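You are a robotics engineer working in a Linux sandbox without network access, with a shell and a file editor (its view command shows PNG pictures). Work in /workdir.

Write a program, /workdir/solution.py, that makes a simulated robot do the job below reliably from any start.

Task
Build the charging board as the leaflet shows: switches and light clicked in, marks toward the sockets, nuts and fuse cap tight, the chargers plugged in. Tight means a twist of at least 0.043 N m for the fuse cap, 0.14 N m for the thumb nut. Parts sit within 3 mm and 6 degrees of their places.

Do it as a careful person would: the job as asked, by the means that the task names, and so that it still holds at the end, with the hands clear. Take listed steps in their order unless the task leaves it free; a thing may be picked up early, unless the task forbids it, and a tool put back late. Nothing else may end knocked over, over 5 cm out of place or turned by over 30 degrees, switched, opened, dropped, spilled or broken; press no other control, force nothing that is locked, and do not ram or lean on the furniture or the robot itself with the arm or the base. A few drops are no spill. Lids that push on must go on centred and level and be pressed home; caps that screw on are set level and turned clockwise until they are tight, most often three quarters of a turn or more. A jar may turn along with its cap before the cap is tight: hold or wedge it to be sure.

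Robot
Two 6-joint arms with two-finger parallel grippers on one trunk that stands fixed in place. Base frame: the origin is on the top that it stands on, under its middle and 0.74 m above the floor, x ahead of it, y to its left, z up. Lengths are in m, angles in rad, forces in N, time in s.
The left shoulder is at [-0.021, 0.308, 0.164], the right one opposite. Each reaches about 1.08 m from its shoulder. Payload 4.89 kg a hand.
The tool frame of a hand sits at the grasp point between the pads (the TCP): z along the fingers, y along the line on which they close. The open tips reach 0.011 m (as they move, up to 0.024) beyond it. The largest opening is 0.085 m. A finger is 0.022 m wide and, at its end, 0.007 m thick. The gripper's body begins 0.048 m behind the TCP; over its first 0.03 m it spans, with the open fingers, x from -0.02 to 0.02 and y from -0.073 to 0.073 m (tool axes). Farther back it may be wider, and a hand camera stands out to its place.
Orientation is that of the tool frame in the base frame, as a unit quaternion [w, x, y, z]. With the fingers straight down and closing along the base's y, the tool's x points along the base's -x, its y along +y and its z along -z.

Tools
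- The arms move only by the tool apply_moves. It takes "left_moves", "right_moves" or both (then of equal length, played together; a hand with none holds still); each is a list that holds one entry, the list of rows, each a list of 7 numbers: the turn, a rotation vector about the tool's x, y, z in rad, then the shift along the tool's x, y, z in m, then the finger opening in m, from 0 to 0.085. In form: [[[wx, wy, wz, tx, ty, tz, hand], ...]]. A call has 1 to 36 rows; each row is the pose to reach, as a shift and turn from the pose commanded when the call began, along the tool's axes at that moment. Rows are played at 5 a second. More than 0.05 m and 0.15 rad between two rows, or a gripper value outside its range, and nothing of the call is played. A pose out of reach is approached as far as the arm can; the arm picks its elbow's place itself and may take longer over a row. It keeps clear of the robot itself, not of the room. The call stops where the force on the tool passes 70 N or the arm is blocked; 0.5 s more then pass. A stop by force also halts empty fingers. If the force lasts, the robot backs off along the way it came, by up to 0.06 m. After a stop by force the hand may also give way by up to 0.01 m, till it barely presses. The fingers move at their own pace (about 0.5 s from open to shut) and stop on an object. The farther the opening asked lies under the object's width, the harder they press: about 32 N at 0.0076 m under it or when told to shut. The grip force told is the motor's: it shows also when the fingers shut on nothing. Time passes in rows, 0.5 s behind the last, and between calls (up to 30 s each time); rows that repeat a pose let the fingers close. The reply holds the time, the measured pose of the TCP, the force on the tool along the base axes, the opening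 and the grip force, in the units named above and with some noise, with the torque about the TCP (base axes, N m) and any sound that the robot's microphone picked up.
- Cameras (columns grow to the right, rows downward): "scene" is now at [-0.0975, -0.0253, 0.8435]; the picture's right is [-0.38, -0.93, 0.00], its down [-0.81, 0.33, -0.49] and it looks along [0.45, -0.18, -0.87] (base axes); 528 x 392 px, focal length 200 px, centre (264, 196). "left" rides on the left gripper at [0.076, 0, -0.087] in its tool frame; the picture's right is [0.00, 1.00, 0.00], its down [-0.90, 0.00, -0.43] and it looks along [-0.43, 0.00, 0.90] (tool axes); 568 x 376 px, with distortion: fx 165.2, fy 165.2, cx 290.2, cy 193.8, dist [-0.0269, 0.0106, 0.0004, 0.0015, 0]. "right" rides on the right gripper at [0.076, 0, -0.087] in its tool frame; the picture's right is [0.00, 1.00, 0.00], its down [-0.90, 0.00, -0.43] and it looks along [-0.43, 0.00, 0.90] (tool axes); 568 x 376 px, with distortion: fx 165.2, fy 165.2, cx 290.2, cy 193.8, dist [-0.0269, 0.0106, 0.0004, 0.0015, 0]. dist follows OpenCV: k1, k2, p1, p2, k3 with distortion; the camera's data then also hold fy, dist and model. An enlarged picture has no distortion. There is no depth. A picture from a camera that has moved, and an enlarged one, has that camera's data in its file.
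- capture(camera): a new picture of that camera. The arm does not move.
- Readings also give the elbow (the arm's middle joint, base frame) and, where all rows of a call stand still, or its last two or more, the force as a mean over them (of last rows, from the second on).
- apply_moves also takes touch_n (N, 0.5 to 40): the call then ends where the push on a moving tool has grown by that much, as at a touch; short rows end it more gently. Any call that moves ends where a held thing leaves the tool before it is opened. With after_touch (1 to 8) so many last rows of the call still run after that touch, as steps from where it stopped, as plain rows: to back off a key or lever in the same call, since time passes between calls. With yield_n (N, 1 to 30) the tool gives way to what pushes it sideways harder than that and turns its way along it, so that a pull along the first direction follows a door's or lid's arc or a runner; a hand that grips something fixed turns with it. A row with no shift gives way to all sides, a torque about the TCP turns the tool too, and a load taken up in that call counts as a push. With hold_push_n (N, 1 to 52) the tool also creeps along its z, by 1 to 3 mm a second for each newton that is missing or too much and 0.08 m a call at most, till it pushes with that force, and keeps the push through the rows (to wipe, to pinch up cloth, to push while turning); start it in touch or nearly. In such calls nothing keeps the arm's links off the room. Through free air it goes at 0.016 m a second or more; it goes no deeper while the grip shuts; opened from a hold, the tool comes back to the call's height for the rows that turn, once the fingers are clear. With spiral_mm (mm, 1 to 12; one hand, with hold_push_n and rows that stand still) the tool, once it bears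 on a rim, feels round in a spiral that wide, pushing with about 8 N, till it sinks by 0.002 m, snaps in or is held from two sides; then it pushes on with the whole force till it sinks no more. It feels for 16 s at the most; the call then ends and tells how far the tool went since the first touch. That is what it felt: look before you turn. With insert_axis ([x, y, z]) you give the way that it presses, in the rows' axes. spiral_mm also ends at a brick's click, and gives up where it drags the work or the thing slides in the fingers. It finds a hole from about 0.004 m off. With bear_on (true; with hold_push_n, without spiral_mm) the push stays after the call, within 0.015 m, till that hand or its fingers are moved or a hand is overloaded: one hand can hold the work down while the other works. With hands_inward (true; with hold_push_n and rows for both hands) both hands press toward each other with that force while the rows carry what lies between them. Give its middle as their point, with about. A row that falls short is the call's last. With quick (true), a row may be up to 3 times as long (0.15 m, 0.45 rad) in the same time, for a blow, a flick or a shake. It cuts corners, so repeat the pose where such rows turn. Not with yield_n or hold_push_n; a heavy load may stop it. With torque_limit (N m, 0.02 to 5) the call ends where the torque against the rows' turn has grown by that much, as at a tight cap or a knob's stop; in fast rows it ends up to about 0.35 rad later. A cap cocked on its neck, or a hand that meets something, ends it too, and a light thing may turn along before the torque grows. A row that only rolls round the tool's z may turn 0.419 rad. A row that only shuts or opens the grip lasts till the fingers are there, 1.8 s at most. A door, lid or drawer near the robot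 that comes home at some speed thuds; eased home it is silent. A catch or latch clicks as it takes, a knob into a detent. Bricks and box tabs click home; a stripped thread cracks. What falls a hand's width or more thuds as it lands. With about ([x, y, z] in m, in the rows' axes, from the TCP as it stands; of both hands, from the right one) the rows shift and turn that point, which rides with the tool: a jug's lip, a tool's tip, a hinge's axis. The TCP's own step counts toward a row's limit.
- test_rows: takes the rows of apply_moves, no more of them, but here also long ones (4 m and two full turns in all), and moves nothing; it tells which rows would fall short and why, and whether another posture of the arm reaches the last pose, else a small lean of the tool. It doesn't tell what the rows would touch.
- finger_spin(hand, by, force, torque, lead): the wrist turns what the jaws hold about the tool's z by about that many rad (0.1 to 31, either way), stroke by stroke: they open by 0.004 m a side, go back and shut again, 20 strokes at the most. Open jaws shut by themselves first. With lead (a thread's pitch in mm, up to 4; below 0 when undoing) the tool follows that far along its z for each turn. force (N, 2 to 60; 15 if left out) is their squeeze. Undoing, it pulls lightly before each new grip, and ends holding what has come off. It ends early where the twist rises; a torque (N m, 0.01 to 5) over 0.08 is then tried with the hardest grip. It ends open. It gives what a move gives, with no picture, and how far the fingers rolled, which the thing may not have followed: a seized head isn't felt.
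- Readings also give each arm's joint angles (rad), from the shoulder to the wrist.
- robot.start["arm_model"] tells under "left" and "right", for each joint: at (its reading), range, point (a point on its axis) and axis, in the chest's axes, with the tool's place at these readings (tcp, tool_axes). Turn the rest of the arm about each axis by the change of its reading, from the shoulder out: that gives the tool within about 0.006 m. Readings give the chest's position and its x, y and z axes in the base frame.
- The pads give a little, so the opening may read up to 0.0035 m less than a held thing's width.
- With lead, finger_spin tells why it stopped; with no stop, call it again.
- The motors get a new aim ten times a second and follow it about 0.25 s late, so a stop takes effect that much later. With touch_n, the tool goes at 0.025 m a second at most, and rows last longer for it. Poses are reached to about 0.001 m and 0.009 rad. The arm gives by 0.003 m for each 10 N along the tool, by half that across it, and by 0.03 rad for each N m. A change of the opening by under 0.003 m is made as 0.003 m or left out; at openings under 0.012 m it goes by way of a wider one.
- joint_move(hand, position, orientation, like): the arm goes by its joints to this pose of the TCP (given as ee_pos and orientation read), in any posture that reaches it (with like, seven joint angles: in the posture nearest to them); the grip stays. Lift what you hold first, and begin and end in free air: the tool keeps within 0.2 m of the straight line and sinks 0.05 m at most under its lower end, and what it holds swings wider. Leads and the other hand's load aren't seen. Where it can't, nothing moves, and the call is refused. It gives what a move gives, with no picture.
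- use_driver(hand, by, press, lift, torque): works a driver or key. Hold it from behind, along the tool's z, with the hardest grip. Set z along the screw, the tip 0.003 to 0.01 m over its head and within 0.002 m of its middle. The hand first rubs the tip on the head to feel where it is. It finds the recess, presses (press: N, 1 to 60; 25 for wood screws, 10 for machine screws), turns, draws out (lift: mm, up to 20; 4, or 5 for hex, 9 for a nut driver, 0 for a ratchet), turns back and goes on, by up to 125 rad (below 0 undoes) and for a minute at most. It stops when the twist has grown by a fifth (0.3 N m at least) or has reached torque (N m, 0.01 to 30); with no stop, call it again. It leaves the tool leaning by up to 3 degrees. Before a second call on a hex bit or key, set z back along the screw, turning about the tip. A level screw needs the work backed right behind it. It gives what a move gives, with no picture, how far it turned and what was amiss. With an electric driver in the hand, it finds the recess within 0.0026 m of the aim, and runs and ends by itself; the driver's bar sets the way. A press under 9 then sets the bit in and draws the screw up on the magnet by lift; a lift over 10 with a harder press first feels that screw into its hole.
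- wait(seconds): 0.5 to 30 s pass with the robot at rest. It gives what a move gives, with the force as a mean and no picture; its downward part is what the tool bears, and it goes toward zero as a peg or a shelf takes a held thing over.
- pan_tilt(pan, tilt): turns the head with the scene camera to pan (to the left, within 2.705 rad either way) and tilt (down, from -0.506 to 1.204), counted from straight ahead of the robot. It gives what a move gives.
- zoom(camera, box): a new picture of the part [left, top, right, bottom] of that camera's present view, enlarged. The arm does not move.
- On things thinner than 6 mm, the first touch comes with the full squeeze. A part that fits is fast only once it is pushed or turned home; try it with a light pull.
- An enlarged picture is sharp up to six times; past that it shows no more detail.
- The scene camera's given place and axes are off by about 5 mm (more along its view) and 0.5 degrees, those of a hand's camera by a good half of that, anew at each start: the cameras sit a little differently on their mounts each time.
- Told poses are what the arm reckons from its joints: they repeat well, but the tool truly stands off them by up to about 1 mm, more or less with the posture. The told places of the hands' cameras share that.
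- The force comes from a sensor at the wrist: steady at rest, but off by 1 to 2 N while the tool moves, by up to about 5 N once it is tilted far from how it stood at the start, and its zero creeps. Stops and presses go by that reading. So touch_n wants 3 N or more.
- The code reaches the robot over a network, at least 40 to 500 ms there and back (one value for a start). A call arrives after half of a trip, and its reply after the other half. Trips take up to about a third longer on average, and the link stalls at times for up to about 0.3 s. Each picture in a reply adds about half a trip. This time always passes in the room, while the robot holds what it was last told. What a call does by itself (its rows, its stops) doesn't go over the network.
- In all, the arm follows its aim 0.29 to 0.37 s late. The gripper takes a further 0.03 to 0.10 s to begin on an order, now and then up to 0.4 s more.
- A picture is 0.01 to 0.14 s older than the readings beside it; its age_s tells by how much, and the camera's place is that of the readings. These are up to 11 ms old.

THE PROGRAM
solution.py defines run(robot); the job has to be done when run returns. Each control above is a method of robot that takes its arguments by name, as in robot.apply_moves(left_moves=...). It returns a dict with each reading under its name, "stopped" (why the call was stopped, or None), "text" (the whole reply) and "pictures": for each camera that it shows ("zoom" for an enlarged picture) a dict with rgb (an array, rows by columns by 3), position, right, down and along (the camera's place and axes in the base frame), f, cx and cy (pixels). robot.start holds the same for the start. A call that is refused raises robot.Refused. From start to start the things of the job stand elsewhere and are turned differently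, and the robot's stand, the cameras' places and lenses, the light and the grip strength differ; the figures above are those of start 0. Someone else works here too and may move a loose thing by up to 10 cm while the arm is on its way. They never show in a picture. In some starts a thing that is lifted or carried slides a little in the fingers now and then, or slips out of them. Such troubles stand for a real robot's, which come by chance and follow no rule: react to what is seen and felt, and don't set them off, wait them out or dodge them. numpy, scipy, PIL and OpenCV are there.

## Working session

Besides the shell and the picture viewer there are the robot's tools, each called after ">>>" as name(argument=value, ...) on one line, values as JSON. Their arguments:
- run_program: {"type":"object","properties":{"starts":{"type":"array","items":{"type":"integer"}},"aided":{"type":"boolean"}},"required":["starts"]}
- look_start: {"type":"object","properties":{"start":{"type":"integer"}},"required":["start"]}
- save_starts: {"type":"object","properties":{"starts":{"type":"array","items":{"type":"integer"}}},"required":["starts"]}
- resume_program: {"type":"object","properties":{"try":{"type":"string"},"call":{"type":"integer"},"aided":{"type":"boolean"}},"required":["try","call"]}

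Start 0 reads:
time_s: 0.0
left_ee_pos: [0.4726, -0.0463, 0.2655]
left_orientation: [0.0, 0.0, 1.0, 0.0]
left_contact_force: [0.0, 0.0, 0.0]
left_moment: [0.0, 0.0, 0.0]
left_opening: 0.0853
left_gripper_force: 0.2
left_joint angles: [0.63, 0.29, 0.0, 1.445, 1.735, 1.571, 0.63]
left_elbow: [0.1541, 0.3429, 0.571]
right_ee_pos: [0.3416, -0.9306, 0.2649]
right_orientation: [0.0, 0.0, 1.0, 0.0]
right_contact_force: [0.0, 0.0, 0.0]
right_moment: [0.0, 0.0, 0.0]
right_opening: 0.0853
right_gripper_force: 0.0
right_joint angles: [-1.299, 0.195, 0.0, 1.566, 1.761, 1.571, -1.299]
right_elbow: [0.089, -0.4979, 0.581]
chest position: [-0.0, 0.0, 0.1638]
chest axes: [[1.0, 0.0, 0.0], [0.0, 1.0, 0.0], [0.0, 0.0, 1.0]]
head pan, tilt: [-0.384, 1.061]
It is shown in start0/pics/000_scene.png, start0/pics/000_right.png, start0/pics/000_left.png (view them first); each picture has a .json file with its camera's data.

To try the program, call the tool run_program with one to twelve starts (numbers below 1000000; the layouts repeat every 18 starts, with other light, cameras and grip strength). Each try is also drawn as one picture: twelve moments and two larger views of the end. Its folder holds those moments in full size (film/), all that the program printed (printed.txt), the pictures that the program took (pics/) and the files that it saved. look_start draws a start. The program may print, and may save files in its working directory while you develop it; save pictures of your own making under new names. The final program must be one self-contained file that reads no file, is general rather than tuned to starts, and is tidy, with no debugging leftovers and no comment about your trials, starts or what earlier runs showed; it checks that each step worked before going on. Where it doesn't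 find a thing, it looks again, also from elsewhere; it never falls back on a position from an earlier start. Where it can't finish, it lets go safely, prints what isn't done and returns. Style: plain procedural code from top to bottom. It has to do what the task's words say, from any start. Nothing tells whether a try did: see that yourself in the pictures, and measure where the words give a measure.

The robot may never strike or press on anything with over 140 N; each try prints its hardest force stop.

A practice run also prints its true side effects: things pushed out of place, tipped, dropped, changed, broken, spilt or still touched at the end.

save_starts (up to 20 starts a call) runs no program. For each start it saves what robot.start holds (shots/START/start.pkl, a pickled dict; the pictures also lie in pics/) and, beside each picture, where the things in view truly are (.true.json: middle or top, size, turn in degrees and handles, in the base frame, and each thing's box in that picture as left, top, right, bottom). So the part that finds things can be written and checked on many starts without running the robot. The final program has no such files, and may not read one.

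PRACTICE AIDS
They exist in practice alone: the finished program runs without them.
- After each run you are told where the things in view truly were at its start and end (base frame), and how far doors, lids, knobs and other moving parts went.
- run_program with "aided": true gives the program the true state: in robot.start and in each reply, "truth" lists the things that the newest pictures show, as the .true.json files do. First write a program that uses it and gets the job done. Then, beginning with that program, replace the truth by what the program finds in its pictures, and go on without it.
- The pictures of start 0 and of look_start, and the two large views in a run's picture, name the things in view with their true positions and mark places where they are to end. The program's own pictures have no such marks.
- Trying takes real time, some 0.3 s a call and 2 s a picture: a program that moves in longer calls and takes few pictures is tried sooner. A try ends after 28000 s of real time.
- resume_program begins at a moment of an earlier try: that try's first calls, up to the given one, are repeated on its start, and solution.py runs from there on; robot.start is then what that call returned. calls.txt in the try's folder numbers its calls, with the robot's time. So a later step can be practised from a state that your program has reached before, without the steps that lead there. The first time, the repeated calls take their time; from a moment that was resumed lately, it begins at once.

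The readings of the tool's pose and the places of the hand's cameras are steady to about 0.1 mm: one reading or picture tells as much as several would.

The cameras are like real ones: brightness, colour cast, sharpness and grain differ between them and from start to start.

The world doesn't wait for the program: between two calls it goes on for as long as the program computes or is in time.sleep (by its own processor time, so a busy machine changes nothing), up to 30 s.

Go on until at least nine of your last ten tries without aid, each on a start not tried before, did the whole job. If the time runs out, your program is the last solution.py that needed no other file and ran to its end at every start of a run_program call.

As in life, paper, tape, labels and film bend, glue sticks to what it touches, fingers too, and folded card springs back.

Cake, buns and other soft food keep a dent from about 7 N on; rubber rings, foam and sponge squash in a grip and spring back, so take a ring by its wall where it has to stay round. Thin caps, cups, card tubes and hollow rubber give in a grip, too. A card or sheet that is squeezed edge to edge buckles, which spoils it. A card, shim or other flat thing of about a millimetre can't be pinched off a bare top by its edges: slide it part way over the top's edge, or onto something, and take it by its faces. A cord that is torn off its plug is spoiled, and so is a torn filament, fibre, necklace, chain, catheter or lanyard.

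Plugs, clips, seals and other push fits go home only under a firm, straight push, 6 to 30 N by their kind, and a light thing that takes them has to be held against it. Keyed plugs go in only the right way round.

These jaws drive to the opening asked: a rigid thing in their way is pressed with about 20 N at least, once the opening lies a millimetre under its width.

```bash
cd /workdir; ls -laR . | head -50; cat start0/pics/*.json; nproc; free -g
```

```text
.:
total 16
drwxr-xr-x  4 agent agent 4096 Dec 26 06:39 .
drwxr-xr-x 22 root  root  4096 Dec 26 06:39 ..
drwxr-xr-x  2 agent agent 4096 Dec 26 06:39 pics
drwxr-xr-x  3 agent agent 4096 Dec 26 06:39 start0

./pics:
total 8
drwxr-xr-x 2 agent agent 4096 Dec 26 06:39 .
drwxr-xr-x 4 agent agent 4096 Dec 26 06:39 ..

./start0:
total 12
drwxr-xr-x 3 agent agent 4096 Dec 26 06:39 .
drwxr-xr-x 4 agent agent 4096 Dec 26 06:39 ..
drwxr-xr-x 2 agent agent 4096 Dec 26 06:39 pics

./start0/pics:
total 1036
drwxr-xr-x 2 agent agent   4096 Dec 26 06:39 .
drwxr-xr-x 3 agent agent   4096 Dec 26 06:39 ..
-rw-r--r-- 1 agent agent    275 Jan  1  1970 000_left.json
-rw-r--r-- 1 agent agent 346507 Jan  1  1970 000_left.png
-rw-r--r-- 1 agent agent    276 Jan  1  1970 000_right.json
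-rw-r--r-- 1 agent agent 351180 Jan  1  1970 000_right.png
-rw-r--r-- 1 agent agent    198 Jan  1  1970 000_scene.json
-rw-r--r-- 1 agent agent 336765 Jan  1  1970 000_scene.png
{"position": [0.3964, -0.0461, 0.3514], "right": [-0.001, 1.0, -0.0013], "down": [0.9027, 0.0015, 0.4303], "along": [0.4303, -0.0008, -0.9027], "f": 165.2, "cx": 290.2, "cy": 193.8, "fy": 165.2, "dist": [-0.0269, 0.0106, 0.0004, 0.0015, 0], "model": "radial", "age_s": 0.035}{"position": [0.2648, -0.9303, 0.3521], "right": [-0.0006, 1.0, -0.0011], "down": [0.9028, 0.0009, 0.4302], "along": [0.4302, -0.0008, -0.9028], "f": 165.2, "cx": 290.2, "cy": 193.8, "fy": 165.2, "dist": [-0.0269, 0.0106, 0.0004, 0.0015, 0], "model": "radial", "age_s": 0.023}{"position": [-0.0975, -0.0253, 0.8435], "right": [-0.375, -0.927, 0.0], "down": [-0.8094, 0.3274, -0.4876], "along": [0.452, -0.1828, -0.8731], "f": 200.1, "cx": 264.0, "cy": 196.0, "age_s": 0.036}2
               total        used        free      shared  buff/cache   available
Mem:               3           0           3           0           0           3
Swap:              0           0           0
```

View /workdir/start0/pics/000_scene.png

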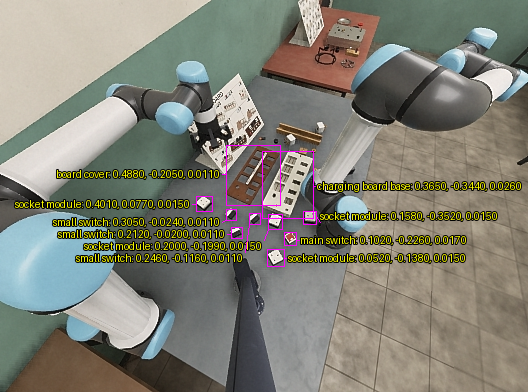

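View /workdir/start0/pics/000_left.png

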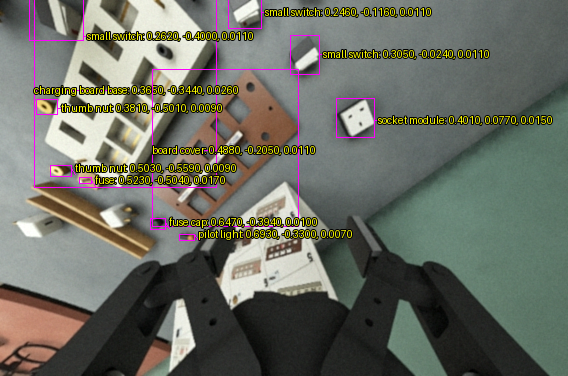

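View /workdir/start0/pics/000_right.png

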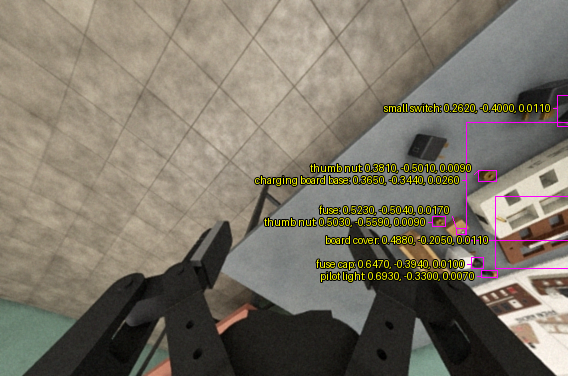

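>>> save_starts(starts=[0,1,2,3,4,5,6,7,8,9,10,11,12,13,14,15,16,17])

```text
shots/0: start.pkl, pics/000_scene.true.json, pics/000_right.true.json, pics/000_left.true.json
shots/1: start.pkl, pics/000_scene.true.json, pics/000_right.true.json, pics/000_left.true.json
shots/2: start.pkl, pics/000_scene.true.json, pics/000_right.true.json, pics/000_left.true.json
shots/3: start.pkl, pics/000_scene.true.json, pics/000_right.true.json, pics/000_left.true.json
shots/4: start.pkl, pics/000_scene.true.json, pics/000_right.true.json, pics/000_left.true.json
shots/5: start.pkl, pics/000_scene.true.json, pics/000_right.true.json, pics/000_left.true.json
shots/6: start.pkl, pics/000_scene.true.json, pics/000_right.true.json, pics/000_left.true.json
shots/7: start.pkl, pics/000_scene.true.json, pics/000_right.true.json, pics/000_left.true.json
shots/8: start.pkl, pics/000_scene.true.json, pics/000_right.true.json, pics/000_left.true.json
shots/9: start.pkl, pics/000_scene.true.json, pics/000_right.true.json, pics/000_left.true.json
shots/10: start.pkl, pics/000_scene.true.json, pics/000_right.true.json, pics/000_left.true.json
shots/11: start.pkl, pics/000_scene.true.json, pics/000_right.true.json, pics/000_left.true.json
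shots/12: start.pkl, pics/000_scene.true.json, pics/000_right.true.json, pics/000_left.true.json
shots/13: start.pkl, pics/000_scene.true.json, pics/000_right.true.json, pics/000_left.true.json
shots/14: start.pkl, pics/000_scene.true.json, pics/000_right.true.json, pics/000_left.true.json
shots/15: start.pkl, pics/000_scene.true.json, pics/000_right.true.json, pics/000_left.true.json
shots/16: start.pkl, pics/000_scene.true.json, pics/000_right.true.json, pics/000_left.true.json
shots/17: start.pkl, pics/000_scene.true.json, pics/000_right.true.json, pics/000_left.true.json
```

>>> look_start(start=1)

```text
time_s: 0.0
left_ee_pos: [0.384, -0.0593, 0.29]
left_orientation: [0.0, 0.001, 1.0, -0.001]
left_contact_force: [0.0, 0.0, 0.0]
left_moment: [0.0, 0.0, 0.0]
left_opening: 0.0851
left_gripper_force: 0.1
left_joint angles: [0.742, 0.175, 0.0, 1.525, 1.702, 1.571, 0.742]
left_elbow: [0.1101, 0.365, 0.5831]
right_ee_pos: [0.4084, -0.4674, 0.3387]
right_orientation: [0.001, -0.001, 1.0, 0.001]
right_contact_force: [0.0, 0.0, 0.0]
right_moment: [0.0, 0.0, 0.0]
right_opening: 0.0851
right_gripper_force: 0.0
right_joint angles: [-0.527, -0.403, 0.0, 1.908, 1.506, 1.569, -0.531]
right_elbow: [-0.0808, -0.3302, 0.5551]
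chest position: [-0.0001, -0.0, 0.1639]
chest axes: [[1.0, 0.0, 0.0], [0.0, 1.0, 0.0], [0.0, 0.0, 1.0]]
head pan, tilt: [-0.778, 1.103]
pictures: runs/002_start1/pics/000_scene.png, runs/002_start1/pics/000_right.png, runs/002_start1/pics/000_left.png
```

```bash
cd /workdir; cat shots/0/pics/000_scene.true.json; echo; python3 -c "
import pickle
s=pickle.load(open('shots/0/start.pkl','rb'))
for k,v in s.items():
    if k=='pictures':
        print({a:{c:(d.shape if hasattr(d,'shape') else d) for c,d in b.items()} for a,b in v.items()})
    else: print(k,v)
"; python3 -V; pip list 2>/dev/null
```

```text
{"time_s": 0.0, "things": [{"name": "charging board base", "centre": [0.365, -0.344, 0.026], "size": [0.352, 0.136, 0.052], "yaw": -45.0, "tilt": 0, "foot_top_z": [0.0, 0.052], "box": [262, 151, 313, 218]}, {"name": "socket module", "centre": [0.052, -0.138, 0.015], "size": [0.05, 0.05, 0.03], "yaw": -174.0, "tilt": 0, "foot_top_z": [0.0, 0.03], "box": [267, 249, 284, 266]}, {"name": "socket module", "centre": [0.158, -0.352, 0.015], "size": [0.05, 0.05, 0.03], "yaw": -29.0, "tilt": 0, "foot_top_z": [0.0, 0.03], "box": [303, 211, 316, 224]}, {"name": "socket module", "centre": [0.2, -0.199, 0.015], "size": [0.05, 0.05, 0.03], "yaw": -44.0, "tilt": 0, "foot_top_z": [0.0, 0.03], "box": [268, 214, 282, 229]}, {"name": "socket module", "centre": [0.401, 0.077, 0.015], "size": [0.05, 0.05, 0.03], "yaw": -58.0, "tilt": 0, "foot_top_z": [0.0, 0.03], "box": [196, 196, 212, 211]}, {"name": "board cover", "centre": [0.488, -0.205, 0.011], "size": [0.35, 0.136, 0.021], "yaw": -47.0, "tilt": 0, "foot_top_z": [0.0, 0.021], "box": [226, 145, 280, 205]}, {"name": "fuse", "centre": [0.523, -0.504, 0.017], "size": [0.006, 0.006, 0.025], "yaw": -39.0, "tilt": 0, "foot_top_z": [0.004, 0.029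]}, {"name": "small switch", "centre": [0.262, -0.4, 0.011], "size": [0.022, 0.038, 0.034], "yaw": 94.0, "tilt": 90, "foot_top_z": [0.0, 0.022]}, {"name": "small switch", "centre": [0.212, -0.02, 0.011], "size": [0.022, 0.038, 0.034], "yaw": 30.0, "tilt": 90, "foot_top_z": [0.0, 0.022], "box": [231, 227, 242, 238]}, {"name": "small switch", "centre": [0.305, -0.024, 0.011], "size": [0.022, 0.038, 0.034], "yaw": 60.0, "tilt": 90, "foot_top_z": [0.0, 0.022], "box": [226, 209, 236, 220]}, {"name": "small switch", "centre": [0.246, -0.116, 0.011], "size": [0.022, 0.038, 0.034], "yaw": 49.0, "tilt": 90, "foot_top_z": [0.0, 0.022], "box": [249, 213, 260, 224]}, {"name": "main switch", "centre": [0.102, -0.226, 0.017], "size": [0.034, 0.038, 0.034], "yaw": 100.0, "tilt": 0, "foot_top_z": [0.0, 0.034], "box": [284, 232, 296, 245]}, {"name": "pilot light", "centre": [0.693, -0.33, 0.007], "size": [0.014, 0.014, 0.035], "yaw": -102.0, "tilt": 90, "foot_top_z": [0.0, 0.014]}, {"name": "thumb nut", "centre": [0.503, -0.559, 0.009], "size": [0.022, 0.021, 0.017], "yaw": 123.0, "tilt": 0, "foot_top_z": [0.0, 0.017]}, {"name": "thumb nut", "centre": [0.381, -0.501, 0.009], "size": [0.022, 0.021, 0.017], "yaw": 57.0, "tilt": 0, "foot_top_z": [0.0, 0.017]}, {"name": "fuse cap", "centre": [0.647, -0.394, 0.01], "size": [0.024, 0.024, 0.019], "yaw": 29.0, "tilt": 0, "foot_top_z": [0.0, 0.019]}]}
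stopped None
text time_s: 0.0
left_ee_pos: [0.4726, -0.0463, 0.2655]
left_orientation: [0.0, 0.0, 1.0, 0.0]
left_contact_force: [0.0, 0.0, 0.0]
left_moment: [0.0, 0.0, 0.0]
left_opening: 0.0853
left_gripper_force: 0.2
left_joint angles: [0.63, 0.29, 0.0, 1.445, 1.735, 1.571, 0.63]
left_elbow: [0.1541, 0.3429, 0.571]
right_ee_pos: [0.3416, -0.9306, 0.2649]
right_orientation: [0.0, 0.0, 1.0, 0.0]
right_contact_force: [0.0, 0.0, 0.0]
right_moment: [0.0, 0.0, 0.0]
right_opening: 0.0853
right_gripper_force: 0.0
right_joint angles: [-1.299, 0.195, 0.0, 1.566, 1.761, 1.571, -1.299]
right_elbow: [0.089, -0.4979, 0.581]
chest position: [-0.0, 0.0, 0.1638]
chest axes: [[1.0, 0.0, 0.0], [0.0, 1.0, 0.0], [0.0, 0.0, 1.0]]
head pan, tilt: [-0.384, 1.061]
time_s 0.0
left_ee_pos [0.4726, -0.0463, 0.2655]
left_orientation [0.0, 0.0, 1.0, 0.0]
left_contact_force [0.0, 0.0, 0.0]
left_moment [0.0, 0.0, 0.0]
left_opening 0.0853
left_gripper_force 0.2
left_joint angles [0.63, 0.29, 0.0, 1.445, 1.735, 1.571, 0.63]
left_elbow [0.1541, 0.3429, 0.571]
right_ee_pos [0.3416, -0.9306, 0.2649]
right_orientation [0.0, 0.0, 1.0, 0.0]
right_contact_force [0.0, 0.0, 0.0]
right_moment [0.0, 0.0, 0.0]
right_opening 0.0853
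right_gripper_force 0.0
right_joint angles [-1.299, 0.195, 0.0, 1.566, 1.761, 1.571, -1.299]
right_elbow [0.089, -0.4979, 0.581]
chest position [-0.0, 0.0, 0.1638]
chest axes [[1.0, 0.0, 0.0], [0.0, 1.0, 0.0], [0.0, 0.0, 1.0]]
head pan, tilt [-0.384, 1.061]
{'scene': {'position': (3,), 'right': (3,), 'down': (3,), 'along': (3,), 'f': 200.1, 'cx': 264.0, 'cy': 196.0, 'age_s': 0.036, 'rgb': (392, 528, 3)}, 'right': {'position': (3,), 'right': (3,), 'down': (3,), 'along': (3,), 'f': 165.2, 'cx': 290.2, 'cy': 193.8, 'fy': 165.2, 'dist': (5,), 'model': 'radial', 'age_s': 0.023, 'rgb': (376, 568, 3)}, 'left': {'position': (3,), 'right': (3,), 'down': (3,), 'along': (3,), 'f': 165.2, 'cx': 290.2, 'cy': 193.8, 'fy': 165.2, 'dist': (5,), 'model': 'radial', 'age_s': 0.035, 'rgb': (376, 568, 3)}}
arm_model {'left': {'at': [0.62937, 0.2892, 0.0, 1.44548, 1.73503, 1.5708, 0.62971], 'range': [[-2.96706, 2.96706], [-1.65806, 1.95477], [0.0, 0.0], [0.03491, 2.86234], [-1.15192, 4.76475], [-2.96706, 2.96706], [-3.05433, 3.05433]], 'point': [[0.06, 0.42, 0.0], [-0.0212, 0.3084, 0.0], [-0.0212, 0.3084, 0.0], [0.1539, 0.343, 0.4074], [0.4665, 0.1153, 0.3434], [0.3917, 0.0127, 0.3434], [0.4726, -0.0462, 0.2435]], 'axis': [[0.0, 0.0, -1.0], [0.5887, 0.8084, 0.0], [0.0, 0.0, 0.0], [0.5887, 0.8084, 0.0], [-0.5887, -0.8084, 0.0], [0.8084, -0.5887, 0.0003], [-0.0003, 0.0002, 1.0]], 'slides': [False, False, False, False, False, False, False], 'tcp': [0.4726, -0.0463, 0.1014], 'tool_axes': [[-1.0, -0.0003, -0.0003], [-0.0003, 1.0, -0.0002], [0.0003, -0.0002, -1.0]]}, 'right': {'at': [-1.29852, 0.19548, 0.0, 1.56521, 1.76069, 1.5708, -1.29818], 'range': [[-2.96706, 2.96706], [-1.65806, 1.95477], [0.0, 0.0], [0.03491, 2.86234], [-1.15192, 4.76475], [-2.96706, 2.96706], [-3.05433, 3.05433]], 'point':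 [[0.06, -0.42, 0.0], [0.1929, -0.3829, 0.0], [0.1929, -0.3829, 0.0], [0.0889, -0.4976, 0.4169], [0.1924, -0.8684, 0.343], [0.3147, -0.8343, 0.343], [0.3416, -0.9306, 0.243]], 'axis': [[0.0, 0.0, 1.0], [0.9632, 0.2688, 0.0], [0.0, 0.0, 0.0], [0.9632, 0.2688, 0.0], [-0.9632, -0.2688, 0.0], [-0.2688, 0.9632, 0.0], [0.0, 0.0, -1.0]], 'slides': [False, False, False, False, False, False, False], 'tcp': [0.3416, -0.9306, 0.1009], 'tool_axes': [[-1.0, 0.0004, 0.0], [0.0004, 1.0, 0.0], [0.0, 0.0, -1.0]]}}
Python 3.13.15
```

View /workdir/runs/002_start1/pics/000_scene.png

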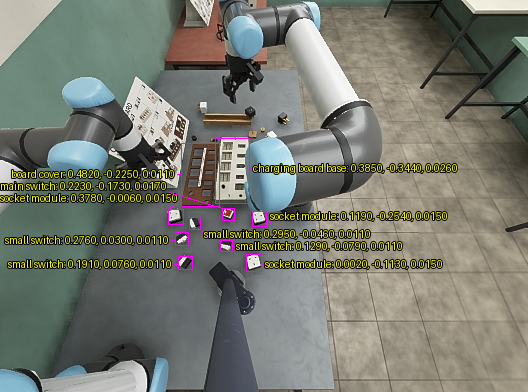

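```bash
cd /workdir; mkdir -p tmp; cat > tmp/m.py <<'E'
import pickle, numpy as np, json
from PIL import Image
ims=[]
for i in range(18):
    s=pickle.load(open(f'shots/{i}/start.pkl','rb'))
    ims.append(s['pictures']['scene']['rgb'])
    print(i, s['left_ee_pos'], s['right_ee_pos'], s['head pan, tilt'], s['pictures']['scene']['position'], s['chest position'], s['left_joint angles'], s['right_joint angles'])
for k in range(2):
    Image.fromarray(np.vstack([np.hstack(ims[k*9+r*3:k*9+r*3+3]) for r in range(3)])).save(f'tmp/m{k}.png')
for i in range(18):
    T={}
    for c in ['scene','left','right']:
        for t in json.load(open(f'shots/{i}/pics/000_{c}.true.json'))['things']:
            T[(t['name'],tuple(t['centre']))]=t
    print('--',i)
    for k in sorted(T): print('  ',k,T[k]['yaw'],T[k]['tilt'], T[k]['size'] if i<1 else '')
E
python3 tmp/m.py
```

```text
0 [0.4726, -0.0463, 0.2655] [0.3416, -0.9306, 0.2649] [-0.384, 1.061] [-0.0975 -0.0253  0.8435] [-0.0, 0.0, 0.1638] [0.63, 0.29, 0.0, 1.445, 1.735, 1.571, 0.63] [-1.299, 0.195, 0.0, 1.566, 1.761, 1.571, -1.299]
1 [0.384, -0.0593, 0.29] [0.4084, -0.4674, 0.3387] [-0.778, 1.103] [-0.1142 -0.0453  0.8407] [-0.0001, -0.0, 0.1639] [0.742, 0.175, 0.0, 1.525, 1.702, 1.571, 0.742] [-0.527, -0.403, 0.0, 1.908, 1.506, 1.569, -0.531]
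2 [0.4749, -0.0169, 0.2614] [0.3417, -0.9305, 0.2718] [-0.73, 1.073] [-0.1103 -0.0444  0.8427] [0.0001, -0.0001, 0.1642] [0.586, 0.243, 0.0, 1.517, 1.759, 1.571, 0.586] [-1.299, 0.192, 0.0, 1.552, 1.744, 1.571, -1.299]
3 [0.5601, -0.0325, 0.3316] [0.069, -0.7673, 0.2716] [-0.248, 1.028] [-0.0924 -0.0171  0.8458] [0.0002, -0.0, 0.164] [0.536, 0.408, 0.0, 1.114, 1.524, 1.571, 0.536] [-1.941, -0.41, 0.0, 2.084, 1.674, 1.571, -1.939]
4 [0.3882, -0.0025, 0.3505] [0.4078, -0.5301, 0.3251] [-0.51, 0.981] [-0.0964 -0.0356  0.8492] [-0.0, 0.0, 0.1638] [0.656, 0.061, 0.0, 1.499, 1.56, 1.571, 0.658] [-0.682, -0.368, 0.0, 1.922, 1.553, 1.571, -0.682]
5 [0.5941, -0.0384, 0.285] [0.4165, -0.531, 0.2851] [-0.452, 1.031] [-0.0974 -0.0303  0.8455] [-0.0, -0.0001, 0.1638] [0.517, 0.489, 0.0, 1.114, 1.602, 1.571, 0.518] [-0.668, -0.34, 0.0, 2.007, 1.667, 1.571, -0.668]
6 [0.3881, -0.016, 0.3433] [0.4874, -0.535, 0.2744] [-0.415, 0.951] [-0.0916 -0.0302  0.8515] [0.0, -0.0, 0.164] [0.677, 0.087, 0.0, 1.489, 1.576, 1.571, 0.677] [-0.571, -0.152, 0.0, 1.895, 1.742, 1.571, -0.571]
7 [0.5519, -0.1006, 0.251] [0.5024, -0.5339, 0.3337] [-0.703, 0.972] [-0.1041 -0.0474  0.8499] [-0.0001, 0.0, 0.1641] [0.625, 0.525, 0.0, 1.143, 1.67, 1.571, 0.625] [-0.55, -0.129, 0.0, 1.726, 1.595, 1.571, -0.55]
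8 [0.5594, 0.0427, 0.3527] [0.497, -0.4393, 0.3199] [-0.384, 1.121] [-0.1013 -0.0237  0.8398] [0.0, 0.0001, 0.164] [0.431, 0.286, 0.0, 1.227, 1.511, 1.571, 0.431] [-0.356, -0.178, 0.0, 1.801, 1.623, 1.571, -0.354]
9 [0.1727, 0.8136, 0.323] [0.4744, 0.0116, 0.3265] [0.358, 1.059] [-0.0967  0.0236  0.8436] [0.0001, -0.0, 0.1641] [-1.625, -0.251, 0.0, 1.85, 1.6, 1.571, -1.625] [0.579, 0.216, 0.0, 1.381, 1.597, 1.569, 0.579]
10 [0.4652, -0.0907, 0.2607] [0.4393, -0.5889, 0.2821] [-0.527, 1.033] [-0.1    -0.0349  0.8454] [-0.0001, 0.0, 0.164] [0.693, 0.363, 0.0, 1.358, 1.719, 1.571, 0.695] [-0.747, -0.227, 0.0, 1.937, 1.712, 1.571, -0.745]
11 [0.5605, -0.0195, 0.3396] [0.0694, -0.7674, 0.2714] [-0.389, 1.145] [-0.1032 -0.0233  0.8382] [0.0001, 0.0, 0.164] [0.518, 0.389, 0.0, 1.121, 1.51, 1.571, 0.518] [-1.939, -0.408, 0.0, 2.084, 1.674, 1.571, -1.941]
12 [0.4717, -0.047, 0.2586] [0.4356, -0.5732, 0.3455] [-0.304, 1.183] [-0.1042 -0.0174  0.8359] [-0.0001, 0.0001, 0.164] [0.63, 0.291, 0.0, 1.459, 1.752, 1.571, 0.63] [-0.724, -0.258, 0.0, 1.798, 1.538, 1.571, -0.724]
13 [0.4745, -0.0152, 0.2911] [0.3339, -0.5042, 0.266] [-0.572, 1.049] [-0.1025 -0.037   0.8444] [0.0001, 0.0, 0.1638] [0.585, 0.229, 0.0, 1.457, 1.686, 1.571, 0.585] [-0.784, -0.597, 0.0, 2.187, 1.592, 1.571, -0.784]
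14 [0.5319, 0.5827, 0.2565] [0.3877, 0.022, 0.3583] [0.424, 1.098] [-0.1009  0.0267  0.8411] [0.0001, -0.0, 0.1641] [-0.604, -0.002, 0.0, 1.806, 1.805, 1.569, -0.607] [0.686, 0.098, 0.0, 1.438, 1.536, 1.569, 0.688]
15 [0.4739, -0.0252, 0.263] [0.3444, -0.5298, 0.3029] [-0.407, 1.044] [-0.097  -0.0272  0.8447] [0.0, -0.0, 0.1639] [0.6, 0.255, 0.0, 1.496, 1.751, 1.571, 0.599] [-0.822, -0.539, 0.0, 2.07, 1.531, 1.571, -0.822]
16 [0.3144, 0.787, 0.2704] [0.4713, 0.0575, 0.2836] [0.356, 1.07] [-0.0973  0.0234  0.8429] [0.0001, -0.0, 0.1641] [-1.269, -0.14, 0.0, 1.895, 1.756, 1.571, -1.269] [0.646, 0.302, 0.0, 1.382, 1.684, 1.571, 0.644]
17 [0.4807, 0.6272, 0.3343] [0.4672, 0.0847, 0.2877] [0.541, 1.089] [-0.1039  0.0337  0.8417] [0.0, 0.0, 0.164] [-0.747, -0.099, 0.0, 1.698, 1.597, 1.569, -0.747] [0.684, 0.346, 0.0, 1.312, 1.658, 1.571, 0.684]
-- 0
   ('board cover', (0.488, -0.205, 0.011)) -47.0 0 [0.35, 0.136, 0.021]
   ('charging board base', (0.365, -0.344, 0.026)) -45.0 0 [0.352, 0.136, 0.052]
   ('fuse', (0.523, -0.504, 0.017)) -39.0 0 [0.006, 0.006, 0.025]
   ('fuse cap', (0.647, -0.394, 0.01)) 29.0 0 [0.024, 0.024, 0.019]
   ('main switch', (0.102, -0.226, 0.017)) 100.0 0 [0.034, 0.038, 0.034]
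   ('pilot light', (0.693, -0.33, 0.007)) -102.0 90 [0.014, 0.014, 0.035]
   ('small switch', (0.212, -0.02, 0.011)) 30.0 90 [0.022, 0.038, 0.034]
   ('small switch', (0.246, -0.116, 0.011)) 49.0 90 [0.022, 0.038, 0.034]
   ('small switch', (0.262, -0.4, 0.011)) 94.0 90 [0.022, 0.038, 0.034]
   ('small switch', (0.305, -0.024, 0.011)) 60.0 90 [0.022, 0.038, 0.034]
   ('socket module', (0.052, -0.138, 0.015)) -174.0 0 [0.05, 0.05, 0.03]
   ('socket module', (0.158, -0.352, 0.015)) -29.0 0 [0.05, 0.05, 0.03]
   ('socket module', (0.2, -0.199, 0.015)) -44.0 0 [0.05, 0.05, 0.03]
   ('socket module', (0.401, 0.077, 0.015)) -58.0 0 [0.05, 0.05, 0.03]
   ('thumb nut', (0.381, -0.501, 0.009)) 57.0 0 [0.022, 0.021, 0.017]
   ('thumb nut', (0.503, -0.559, 0.009)) 123.0 0 [0.022, 0.021, 0.017]
-- 1
   ('board cover', (0.482, -0.225, 0.011)) -45.0 0 
   ('charging board base', (0.385, -0.344, 0.026)) -45.0 0 
   ('fuse', (0.479, -0.562, 0.017)) -49.0 0 
   ('fuse cap', (0.678, -0.326, 0.01)) 69.0 0 
   ('main switch', (0.223, -0.173, 0.017)) -66.0 0 
   ('pilot light', (0.593, -0.391, 0.007)) -133.0 90 
   ('small switch', (0.129, -0.079, 0.011)) 148.0 90 
   ('small switch', (0.191, 0.076, 0.011)) 40.0 90 
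   ('small switch', (0.276, 0.03, 0.011)) -161.0 90 
   ('small switch', (0.295, -0.046, 0.011)) 99.0 90 
   ('socket module', (0.002, -0.113, 0.015)) 60.0 0 
   ('socket module', (0.119, -0.254, 0.015)) 151.0 0 
   ('socket module', (0.243, -0.459, 0.015)) 111.0 0 
   ('socket module', (0.378, -0.006, 0.015)) 154.0 0 
   ('thumb nut', (0.225, -0.342, 0.009)) -97.0 0 
   ('thumb nut', (0.462, -0.621, 0.009)) -7.0 0 
-- 2
   ('board cover', (0.468, -0.21, 0.011)) -47.0 0 
   ('charging board base', (0.365, -0.344, 0.026)) -45.0 0 
   ('fuse', (0.41, -0.555, 0.017)) -72.0 0 
   ('fuse cap', (0.46, -0.659, 0.01)) -56.0 0 
   ('main switch', (0.223, 0.083, 0.017)) -165.0 0 
   ('pilot light', (0.754, -0.542, 0.007)) 155.0 90 
   ('small switch', (0.075, -0.297, 0.011)) 51.0 90 
   ('small switch', (0.141, -0.327, 0.011)) 50.0 90 
   ('small switch', (0.161, -0.124, 0.011)) -63.0 90 
   ('small switch', (0.226, -0.174, 0.011)) -146.0 90 
   ('socket module', (0.107, -0.055, 0.015)) 113.0 0 
   ('socket module', (0.193, -0.415, 0.015)) 135.0 0 
   ('socket module', (0.25, -0.1, 0.015)) -127.0 0 
   ('socket module', (0.286, -0.477, 0.015)) 138.0 0 
   ('thumb nut', (0.487, -0.578, 0.009)) 122.0 0 
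   ('thumb nut', (0.658, -0.42, 0.009)) -81.0 0 
-- 3
   ('board cover', (0.482, -0.225, 0.011)) -45.0 0 
   ('charging board base', (0.372, -0.353, 0.026)) -43.0 0 
   ('fuse', (0.56, -0.487, 0.017)) -52.0 0 
   ('fuse cap', (0.248, -0.405, 0.01)) 128.0 0 
   ('main switch', (0.102, -0.009, 0.017)) -169.0 0 
   ('pilot light', (0.606, -0.403, 0.007)) 32.0 90 
   ('small switch', (0.083, -0.193, 0.011)) -40.0 90 
   ('small switch', (0.187, -0.194, 0.011)) -116.0 90 
   ('small switch', (0.309, -0.081, 0.011)) 73.0 90 
   ('small switch', (0.339, -0.032, 0.011)) -8.0 90 
   ('socket module', (0.095, -0.289, 0.015)) -18.0 0 
   ('socket module', (0.157, -0.345, 0.015)) -100.0 0 
   ('socket module', (0.236, 0.064, 0.015)) 53.0 0 
   ('socket module', (0.265, 0.149, 0.015)) -59.0 0 
   ('thumb nut', (0.635, -0.451, 0.009)) -173.0 0 
   ('thumb nut', (0.692, -0.38, 0.009)) 159.0 0 
-- 4
   ('board cover', (0.509, -0.201, 0.011)) -44.0 0 
   ('charging board base', (0.364, -0.346, 0.026)) -47.0 0 
   ('fuse cap', (0.272, -0.479, 0.01)) -135.0 0 
   ('main switch', (0.302, 0.058, 0.017)) 98.0 0 
   ('phone charger', (0.586, -0.448, 0.021)) -26.0 90 
   ('pilot light', (0.682, -0.405, 0.007)) -104.0 90 
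   ('small switch', (0.068, -0.061, 0.011)) 142.0 90 
   ('small switch', (0.101, -0.252, 0.011)) -75.0 90 
   ('small switch', (0.16, -0.031, 0.011)) -2.0 90 
   ('small switch', (0.357, -0.05, 0.011)) 54.0 90 
   ('socket module', (-0.006, -0.287, 0.015)) -67.0 0 
   ('socket module', (0.118, -0.118, 0.015)) 117.0 0 
   ('socket module', (0.164, -0.181, 0.015)) -136.0 0 
   ('socket module', (0.23, -0.109, 0.015)) -41.0 0 
   ('thumb nut', (0.489, -0.56, 0.009)) 64.0 0 
   ('thumb nut', (0.537, -0.711, 0.009)) 55.0 0 
-- 5
   ('board cover', (0.5, -0.19, 0.011)) -44.0 0 
   ('charging board base', (0.365, -0.344, 0.026)) -45.0 0 
   ('fuse', (0.528, -0.494, 0.017)) -39.0 0 
   ('fuse cap', (0.595, -0.476, 0.01)) 164.0 0 
   ('main switch', (0.254, -0.139, 0.017)) 64.0 0 
   ('pilot light', (0.619, -0.366, 0.007)) -169.0 90 
   ('small switch', (0.108, -0.033, 0.011)) 44.0 90 
   ('small switch', (0.167, -0.184, 0.011)) 160.0 90 
   ('small switch', (0.197, 0.084, 0.011)) -13.0 90 
   ('small switch', (0.304, -0.054, 0.011)) 57.0 90 
   ('socket module', (0.092, -0.255, 0.015)) 175.0 0 
   ('socket module', (0.122, -0.135, 0.015)) 121.0 0 
   ('socket module', (0.204, -0.427, 0.015)) -24.0 0 
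   ('socket module', (0.349, 0.006, 0.015)) -136.0 0 
   ('thumb nut', (0.307, -0.449, 0.009)) -153.0 0 
   ('thumb nut', (0.71, -0.387, 0.009)) 175.0 0 
-- 6
   ('board cover', (0.492, -0.238, 0.011)) -47.0 0 
   ('charging board base', (0.367, -0.346, 0.026)) -44.0 0 
   ('fuse cap', (0.634, -0.658, 0.01)) 167.0 0 
   ('main switch', (0.153, 0.02, 0.017)) 177.0 0 
   ('phone charger', (0.854, -0.456, 0.021)) -22.0 90 
   ('pilot light', (0.481, -0.593, 0.007)) -174.0 90 
   ('small switch', (0.198, -0.193, 0.011)) -61.0 90 
   ('small switch', (0.21, -0.458, 0.011)) 179.0 90 
   ('small switch', (0.26, -0.026, 0.011)) -94.0 90 
   ('small switch', (0.398, -0.029, 0.011)) 161.0 90 
   ('socket module', (0.02, -0.155, 0.015)) 127.0 0 
   ('socket module', (0.112, -0.234, 0.015)) 140.0 0 
   ('socket module', (0.135, 0.122, 0.015)) 18.0 0 
   ('socket module', (0.14, -0.101, 0.015)) 88.0 0 
   ('thumb nut', (0.698, -0.594, 0.009)) -121.0 0 
   ('thumb nut', (0.806, -0.405, 0.009)) -175.0 0 
-- 7
   ('board cover', (0.486, -0.175, 0.011)) -45.0 0 
   ('charging board base', (0.322, -0.507, 0.026)) 62.0 0 
   ('fuse', (0.604, -0.458, 0.017)) -38.0 0 
   ('fuse cap', (0.735, -0.285, 0.01)) -159.0 0 
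   ('main switch', (0.26, -0.259, 0.017)) -6.0 0 
   ('pilot light', (0.518, -0.559, 0.007)) -87.0 90 
   ('small switch', (0.182, -0.077, 0.011)) -76.0 90 
   ('small switch', (0.232, 0.057, 0.011)) 169.0 90 
   ('small switch', (0.341, -0.206, 0.011)) -178.0 90 
   ('small switch', (0.437, -0.278, 0.011)) -30.0 90 
   ('socket module', (0.073, -0.083, 0.015)) -91.0 0 
   ('socket module', (0.153, -0.251, 0.015)) -26.0 0 
   ('socket module', (0.222, -0.369, 0.015)) -113.0 0 
   ('socket module', (0.245, -0.018, 0.015)) 50.0 0 
   ('thumb nut', (0.477, -0.628, 0.009)) -131.0 0 
   ('thumb nut', (0.794, -0.462, 0.009)) 38.0 0 
-- 8
   ('board cover', (0.425, -0.151, 0.011)) -42.0 0 
   ('charging board base', (0.311, -0.278, 0.026)) -47.0 0 
   ('fuse', (0.434, -0.471, 0.017)) -13.0 0 
   ('fuse cap', (0.709, -0.433, 0.01)) 110.0 0 
   ('main switch', (0.03, -0.107, 0.017)) -20.0 0 
   ('pilot light', (0.741, -0.36, 0.007)) 178.0 90 
   ('small switch', (0.007, 0.118, 0.011)) -14.0 90 
   ('small switch', (0.098, -0.267, 0.011)) -105.0 90 
   ('small switch', (0.131, -0.069, 0.011)) -83.0 90 
   ('small switch', (0.203, -0.017, 0.011)) 25.0 90 
   ('socket module', (-0.085, -0.238, 0.015)) 91.0 0 
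   ('socket module', (0.108, -0.151, 0.015)) 3.0 0 
   ('socket module', (0.115, 0.034, 0.015)) 56.0 0 
   ('socket module', (0.274, 0.102, 0.015)) 32.0 0 
   ('thumb nut', (0.37, -0.561, 0.009)) 114.0 0 
   ('thumb nut', (0.39, -0.634, 0.009)) 120.0 0 
-- 9
   ('board cover', (0.518, 0.224, 0.011)) -133.0 0 
   ('charging board base', (0.376, 0.338, 0.026)) -134.0 0 
   ('fuse', (0.238, 0.168, 0.017)) -153.0 0 
   ('fuse cap', (0.171, 0.3, 0.01)) -126.0 0 
   ('main switch', (0.28, 0.571, 0.017)) 45.0 0 
   ('pilot light', (0.174, 0.195, 0.007)) -20.0 90 
   ('small switch', (0.389, 0.528, 0.011)) 102.0 90 
   ('small switch', (0.467, 0.571, 0.011)) -55.0 90 
   ('small switch', (0.574, 0.448, 0.011)) -46.0 90 
   ('small switch', (0.781, 0.393, 0.011)) 105.0 90 
   ('socket module', (0.281, 0.476, 0.015)) -29.0 0 
   ('socket module', (0.376, 0.649, 0.015)) 117.0 0 
   ('socket module', (0.669, 0.579, 0.015)) -114.0 0 
   ('socket module', (0.688, 0.466, 0.015)) 115.0 0 
   ('thumb nut', (0.027, 0.109, 0.009)) 125.0 0 
   ('thumb nut', (0.239, 0.396, 0.009)) -167.0 0 
-- 10
   ('board cover', (0.48, -0.199, 0.011)) -37.0 0 
   ('charging board base', (0.365, -0.344, 0.026)) -45.0 0 
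   ('fuse', (0.538, -0.505, 0.017)) -31.0 0 
   ('fuse cap', (0.223, -0.495, 0.01)) -85.0 0 
   ('main switch', (0.313, 0.052, 0.017)) -54.0 0 
   ('pilot light', (0.749, -0.561, 0.007)) -92.0 90 
   ('small switch', (0.016, -0.264, 0.011)) 149.0 90 
   ('small switch', (0.131, -0.284, 0.011)) -26.0 90 
   ('small switch', (0.171, -0.133, 0.011)) 158.0 90 
   ('small switch', (0.187, -0.374, 0.011)) 71.0 90 
   ('socket module', (0.128, -0.2, 0.015)) -46.0 0 
   ('socket module', (0.134, 0.024, 0.015)) 146.0 0 
   ('socket module', (0.226, -0.173, 0.015)) -46.0 0 
   ('socket module', (0.258, -0.059, 0.015)) -179.0 0 
   ('thumb nut', (0.388, -0.653, 0.009)) 59.0 0 
   ('thumb nut', (0.389, -0.566, 0.009)) -104.0 0 
-- 11
   ('board cover', (0.454, -0.195, 0.011)) -40.0 0 
   ('charging board base', (0.294, -0.273, 0.026)) -45.0 0 
   ('fuse', (0.469, -0.439, 0.017)) -56.0 0 
   ('fuse cap', (0.413, -0.477, 0.01)) -133.0 0 
   ('main switch', (0.265, 0.016, 0.017)) -37.0 0 
   ('pilot light', (0.314, -0.437, 0.007)) -69.0 90 
   ('small switch', (-0.059, -0.204, 0.011)) -136.0 90 
   ('small switch', (-0.035, 0.12, 0.011)) -156.0 90 
   ('small switch', (0.072, -0.063, 0.011)) 56.0 90 
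   ('small switch', (0.277, 0.093, 0.011)) -154.0 90 
   ('socket module', (0.044, -0.167, 0.015)) 30.0 0 
   ('socket module', (0.078, -0.279, 0.015)) -48.0 0 
   ('socket module', (0.163, -0.36, 0.015)) -40.0 0 
   ('socket module', (0.169, -0.047, 0.015)) 150.0 0 
   ('thumb nut', (0.279, -0.485, 0.009)) -70.0 0 
   ('thumb nut', (0.363, -0.492, 0.009)) 121.0 0 
-- 12
   ('board cover', (0.341, -0.084, 0.011)) -45.0 0 
   ('charging board base', (0.219, -0.186, 0.026)) -43.0 0 
   ('fuse', (0.266, -0.402, 0.017)) -61.0 0 
   ('fuse cap', (0.544, -0.245, 0.01)) 16.0 0 
   ('main switch', (0.188, 0.122, 0.017)) 52.0 0 
   ('pilot light', (0.332, -0.434, 0.007)) -116.0 90 
   ('small switch', (-0.134, -0.198, 0.011)) 138.0 90 
   ('small switch', (-0.098, 0.101, 0.011)) -160.0 90 
   ('small switch', (0.105, -0.289, 0.011)) -110.0 90 
   ('small switch', (0.235, 0.201, 0.011)) 53.0 90 
   ('socket module', (-0.013, 0.134, 0.015)) -17.0 0 
   ('socket module', (0.002, -0.22, 0.015)) 37.0 0 
   ('socket module', (0.088, 0.254, 0.015)) -24.0 0 
   ('socket module', (0.121, 0.046, 0.015)) -16.0 0 
   ('thumb nut', (0.189, -0.332, 0.009)) 73.0 0 
   ('thumb nut', (0.48, -0.293, 0.009)) -163.0 0 
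-- 13
   ('board cover', (0.482, -0.225, 0.011)) -45.0 0 
   ('charging board base', (0.365, -0.344, 0.026)) -45.0 0 
   ('fuse', (0.554, -0.517, 0.017)) -53.0 0 
   ('fuse cap', (0.303, -0.545, 0.01)) 44.0 0 
   ('main switch', (0.089, -0.038, 0.017)) 0.0 0 
   ('phone charger', (0.587, -0.447, 0.021)) -64.0 90 
   ('pilot light', (0.337, -0.496, 0.007)) 93.0 90 
   ('small switch', (0.125, -0.115, 0.011)) 41.0 90 
   ('small switch', (0.209, -0.043, 0.011)) 49.0 90 
   ('small switch', (0.267, -0.097, 0.011)) 164.0 90 
   ('small switch', (0.357, -0.045, 0.011)) -56.0 90 
   ('socket module', (0.196, -0.365, 0.015)) 47.0 0 
   ('socket module', (0.208, -0.145, 0.015)) -91.0 0 
   ('socket module', (0.263, 0.026, 0.015)) -99.0 0 
   ('thumb nut', (0.517, -0.565, 0.009)) 175.0 0 
   ('thumb nut', (0.695, -0.289, 0.009)) -18.0 0 
-- 14
   ('board cover', (0.471, 0.236, 0.011)) -135.0 0 
   ('charging board base', (0.324, 0.475, 0.026)) -57.0 0 
   ('fuse', (0.188, 0.187, 0.017)) -166.0 0 
   ('fuse cap', (0.27, 0.101, 0.01)) 165.0 0 
   ('main switch', (0.801, 0.517, 0.017)) -111.0 0 
   ('pilot light', (0.65, 0.268, 0.007)) -159.0 90 
   ('small switch', (0.501, 0.508, 0.011)) 24.0 90 
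   ('small switch', (0.587, 0.473, 0.011)) 176.0 90 
   ('small switch', (0.635, 0.396, 0.011)) 125.0 90 
   ('small switch', (0.673, 0.455, 0.011)) 104.0 90 
   ('socket module', (0.358, 0.736, 0.015)) -139.0 0 
   ('socket module', (0.421, 0.624, 0.015)) -12.0 0 
   ('socket module', (0.73, 0.389, 0.015)) -124.0 0 
   ('socket module', (0.886, 0.461, 0.015)) 24.0 0 
   ('thumb nut', (0.035, 0.087, 0.009)) -71.0 0 
   ('thumb nut', (0.289, 0.306, 0.009)) -30.0 0 
-- 15
   ('board cover', (0.533, -0.191, 0.011)) 140.0 0 
   ('charging board base', (0.344, -0.317, 0.026)) -44.0 0 
   ('fuse', (0.61, -0.44, 0.017)) -34.0 0 
   ('fuse cap', (0.297, -0.513, 0.01)) 5.0 0 
   ('main switch', (0.097, 0.029, 0.017)) -84.0 0 
   ('pilot light', (0.483, -0.55, 0.007)) 117.0 90 
   ('small switch', (0.152, 0.101, 0.011)) 12.0 90 
   ('small switch', (0.198, -0.064, 0.011)) -146.0 90 
   ('small switch', (0.342, 0.044, 0.011)) 111.0 90 
   ('small switch', (0.351, -0.063, 0.011)) -101.0 90 
   ('socket module', (0.102, -0.225, 0.015)) -131.0 0 
   ('socket module', (0.128, -0.135, 0.015)) -141.0 0 
   ('socket module', (0.223, -0.452, 0.015)) -90.0 0 
   ('socket module', (0.248, 0.018, 0.015)) 138.0 0 
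   ('thumb nut', (0.303, -0.427, 0.009)) -121.0 0 
   ('thumb nut', (0.715, -0.383, 0.009)) 19.0 0 
-- 16
   ('board cover', (0.485, 0.226, 0.011)) -140.0 0 
   ('charging board base', (0.363, 0.342, 0.026)) -135.0 0 
   ('fuse cap', (0.256, 0.123, 0.01)) 16.0 0 
   ('main switch', (0.641, 0.49, 0.017)) -174.0 0 
   ('phone charger', (0.184, -0.106, 0.021)) 74.0 90 
   ('pilot light', (0.465, 0.021, 0.007)) 40.0 90 
   ('small switch', (0.393, 0.591, 0.011)) -169.0 90 
   ('small switch', (0.446, 0.635, 0.011)) 179.0 90 
   ('small switch', (0.526, 0.563, 0.011)) -10.0 90 
   ('small switch', (0.653, 0.378, 0.011)) -146.0 90 
   ('socket module', (0.196, 0.425, 0.015)) -12.0 0 
   ('socket module', (0.306, 0.535, 0.015)) -51.0 0 
   ('socket module', (0.549, 0.482, 0.015)) 37.0 0 
   ('socket module', (0.77, 0.512, 0.015)) 169.0 0 
   ('thumb nut', (0.148, 0.304, 0.009)) -101.0 0 
   ('thumb nut', (0.338, -0.014, 0.009)) -140.0 0 
-- 17
   ('board cover', (0.486, 0.208, 0.011)) -142.0 0 
   ('charging board base', (0.364, 0.334, 0.026)) -134.0 0 
   ('fuse', (0.26, 0.096, 0.017)) -108.0 0 
   ('fuse cap', (0.064, 0.061, 0.01)) -47.0 0 
   ('main switch', (0.81, 0.615, 0.017)) -132.0 0 
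   ('pilot light', (0.018, 0.12, 0.007)) -1.0 90 
   ('small switch', (0.393, 0.714, 0.011)) 4.0 90 
   ('small switch', (0.58, 0.597, 0.011)) -128.0 90 
   ('small switch', (0.593, 0.421, 0.011)) -133.0 90 
   ('small switch', (0.664, 0.48, 0.011)) -124.0 90 
   ('socket module', (0.258, 0.487, 0.015)) -170.0 0 
   ('socket module', (0.288, 0.648, 0.015)) -143.0 0 
   ('socket module', (0.485, 0.561, 0.015)) 111.0 0 
   ('socket module', (0.711, 0.346, 0.015)) 36.0 0 
   ('thumb nut', (-0.001, 0.256, 0.009)) -56.0 0 
   ('thumb nut', (0.344, 0.027, 0.009)) 51.0 0 
```

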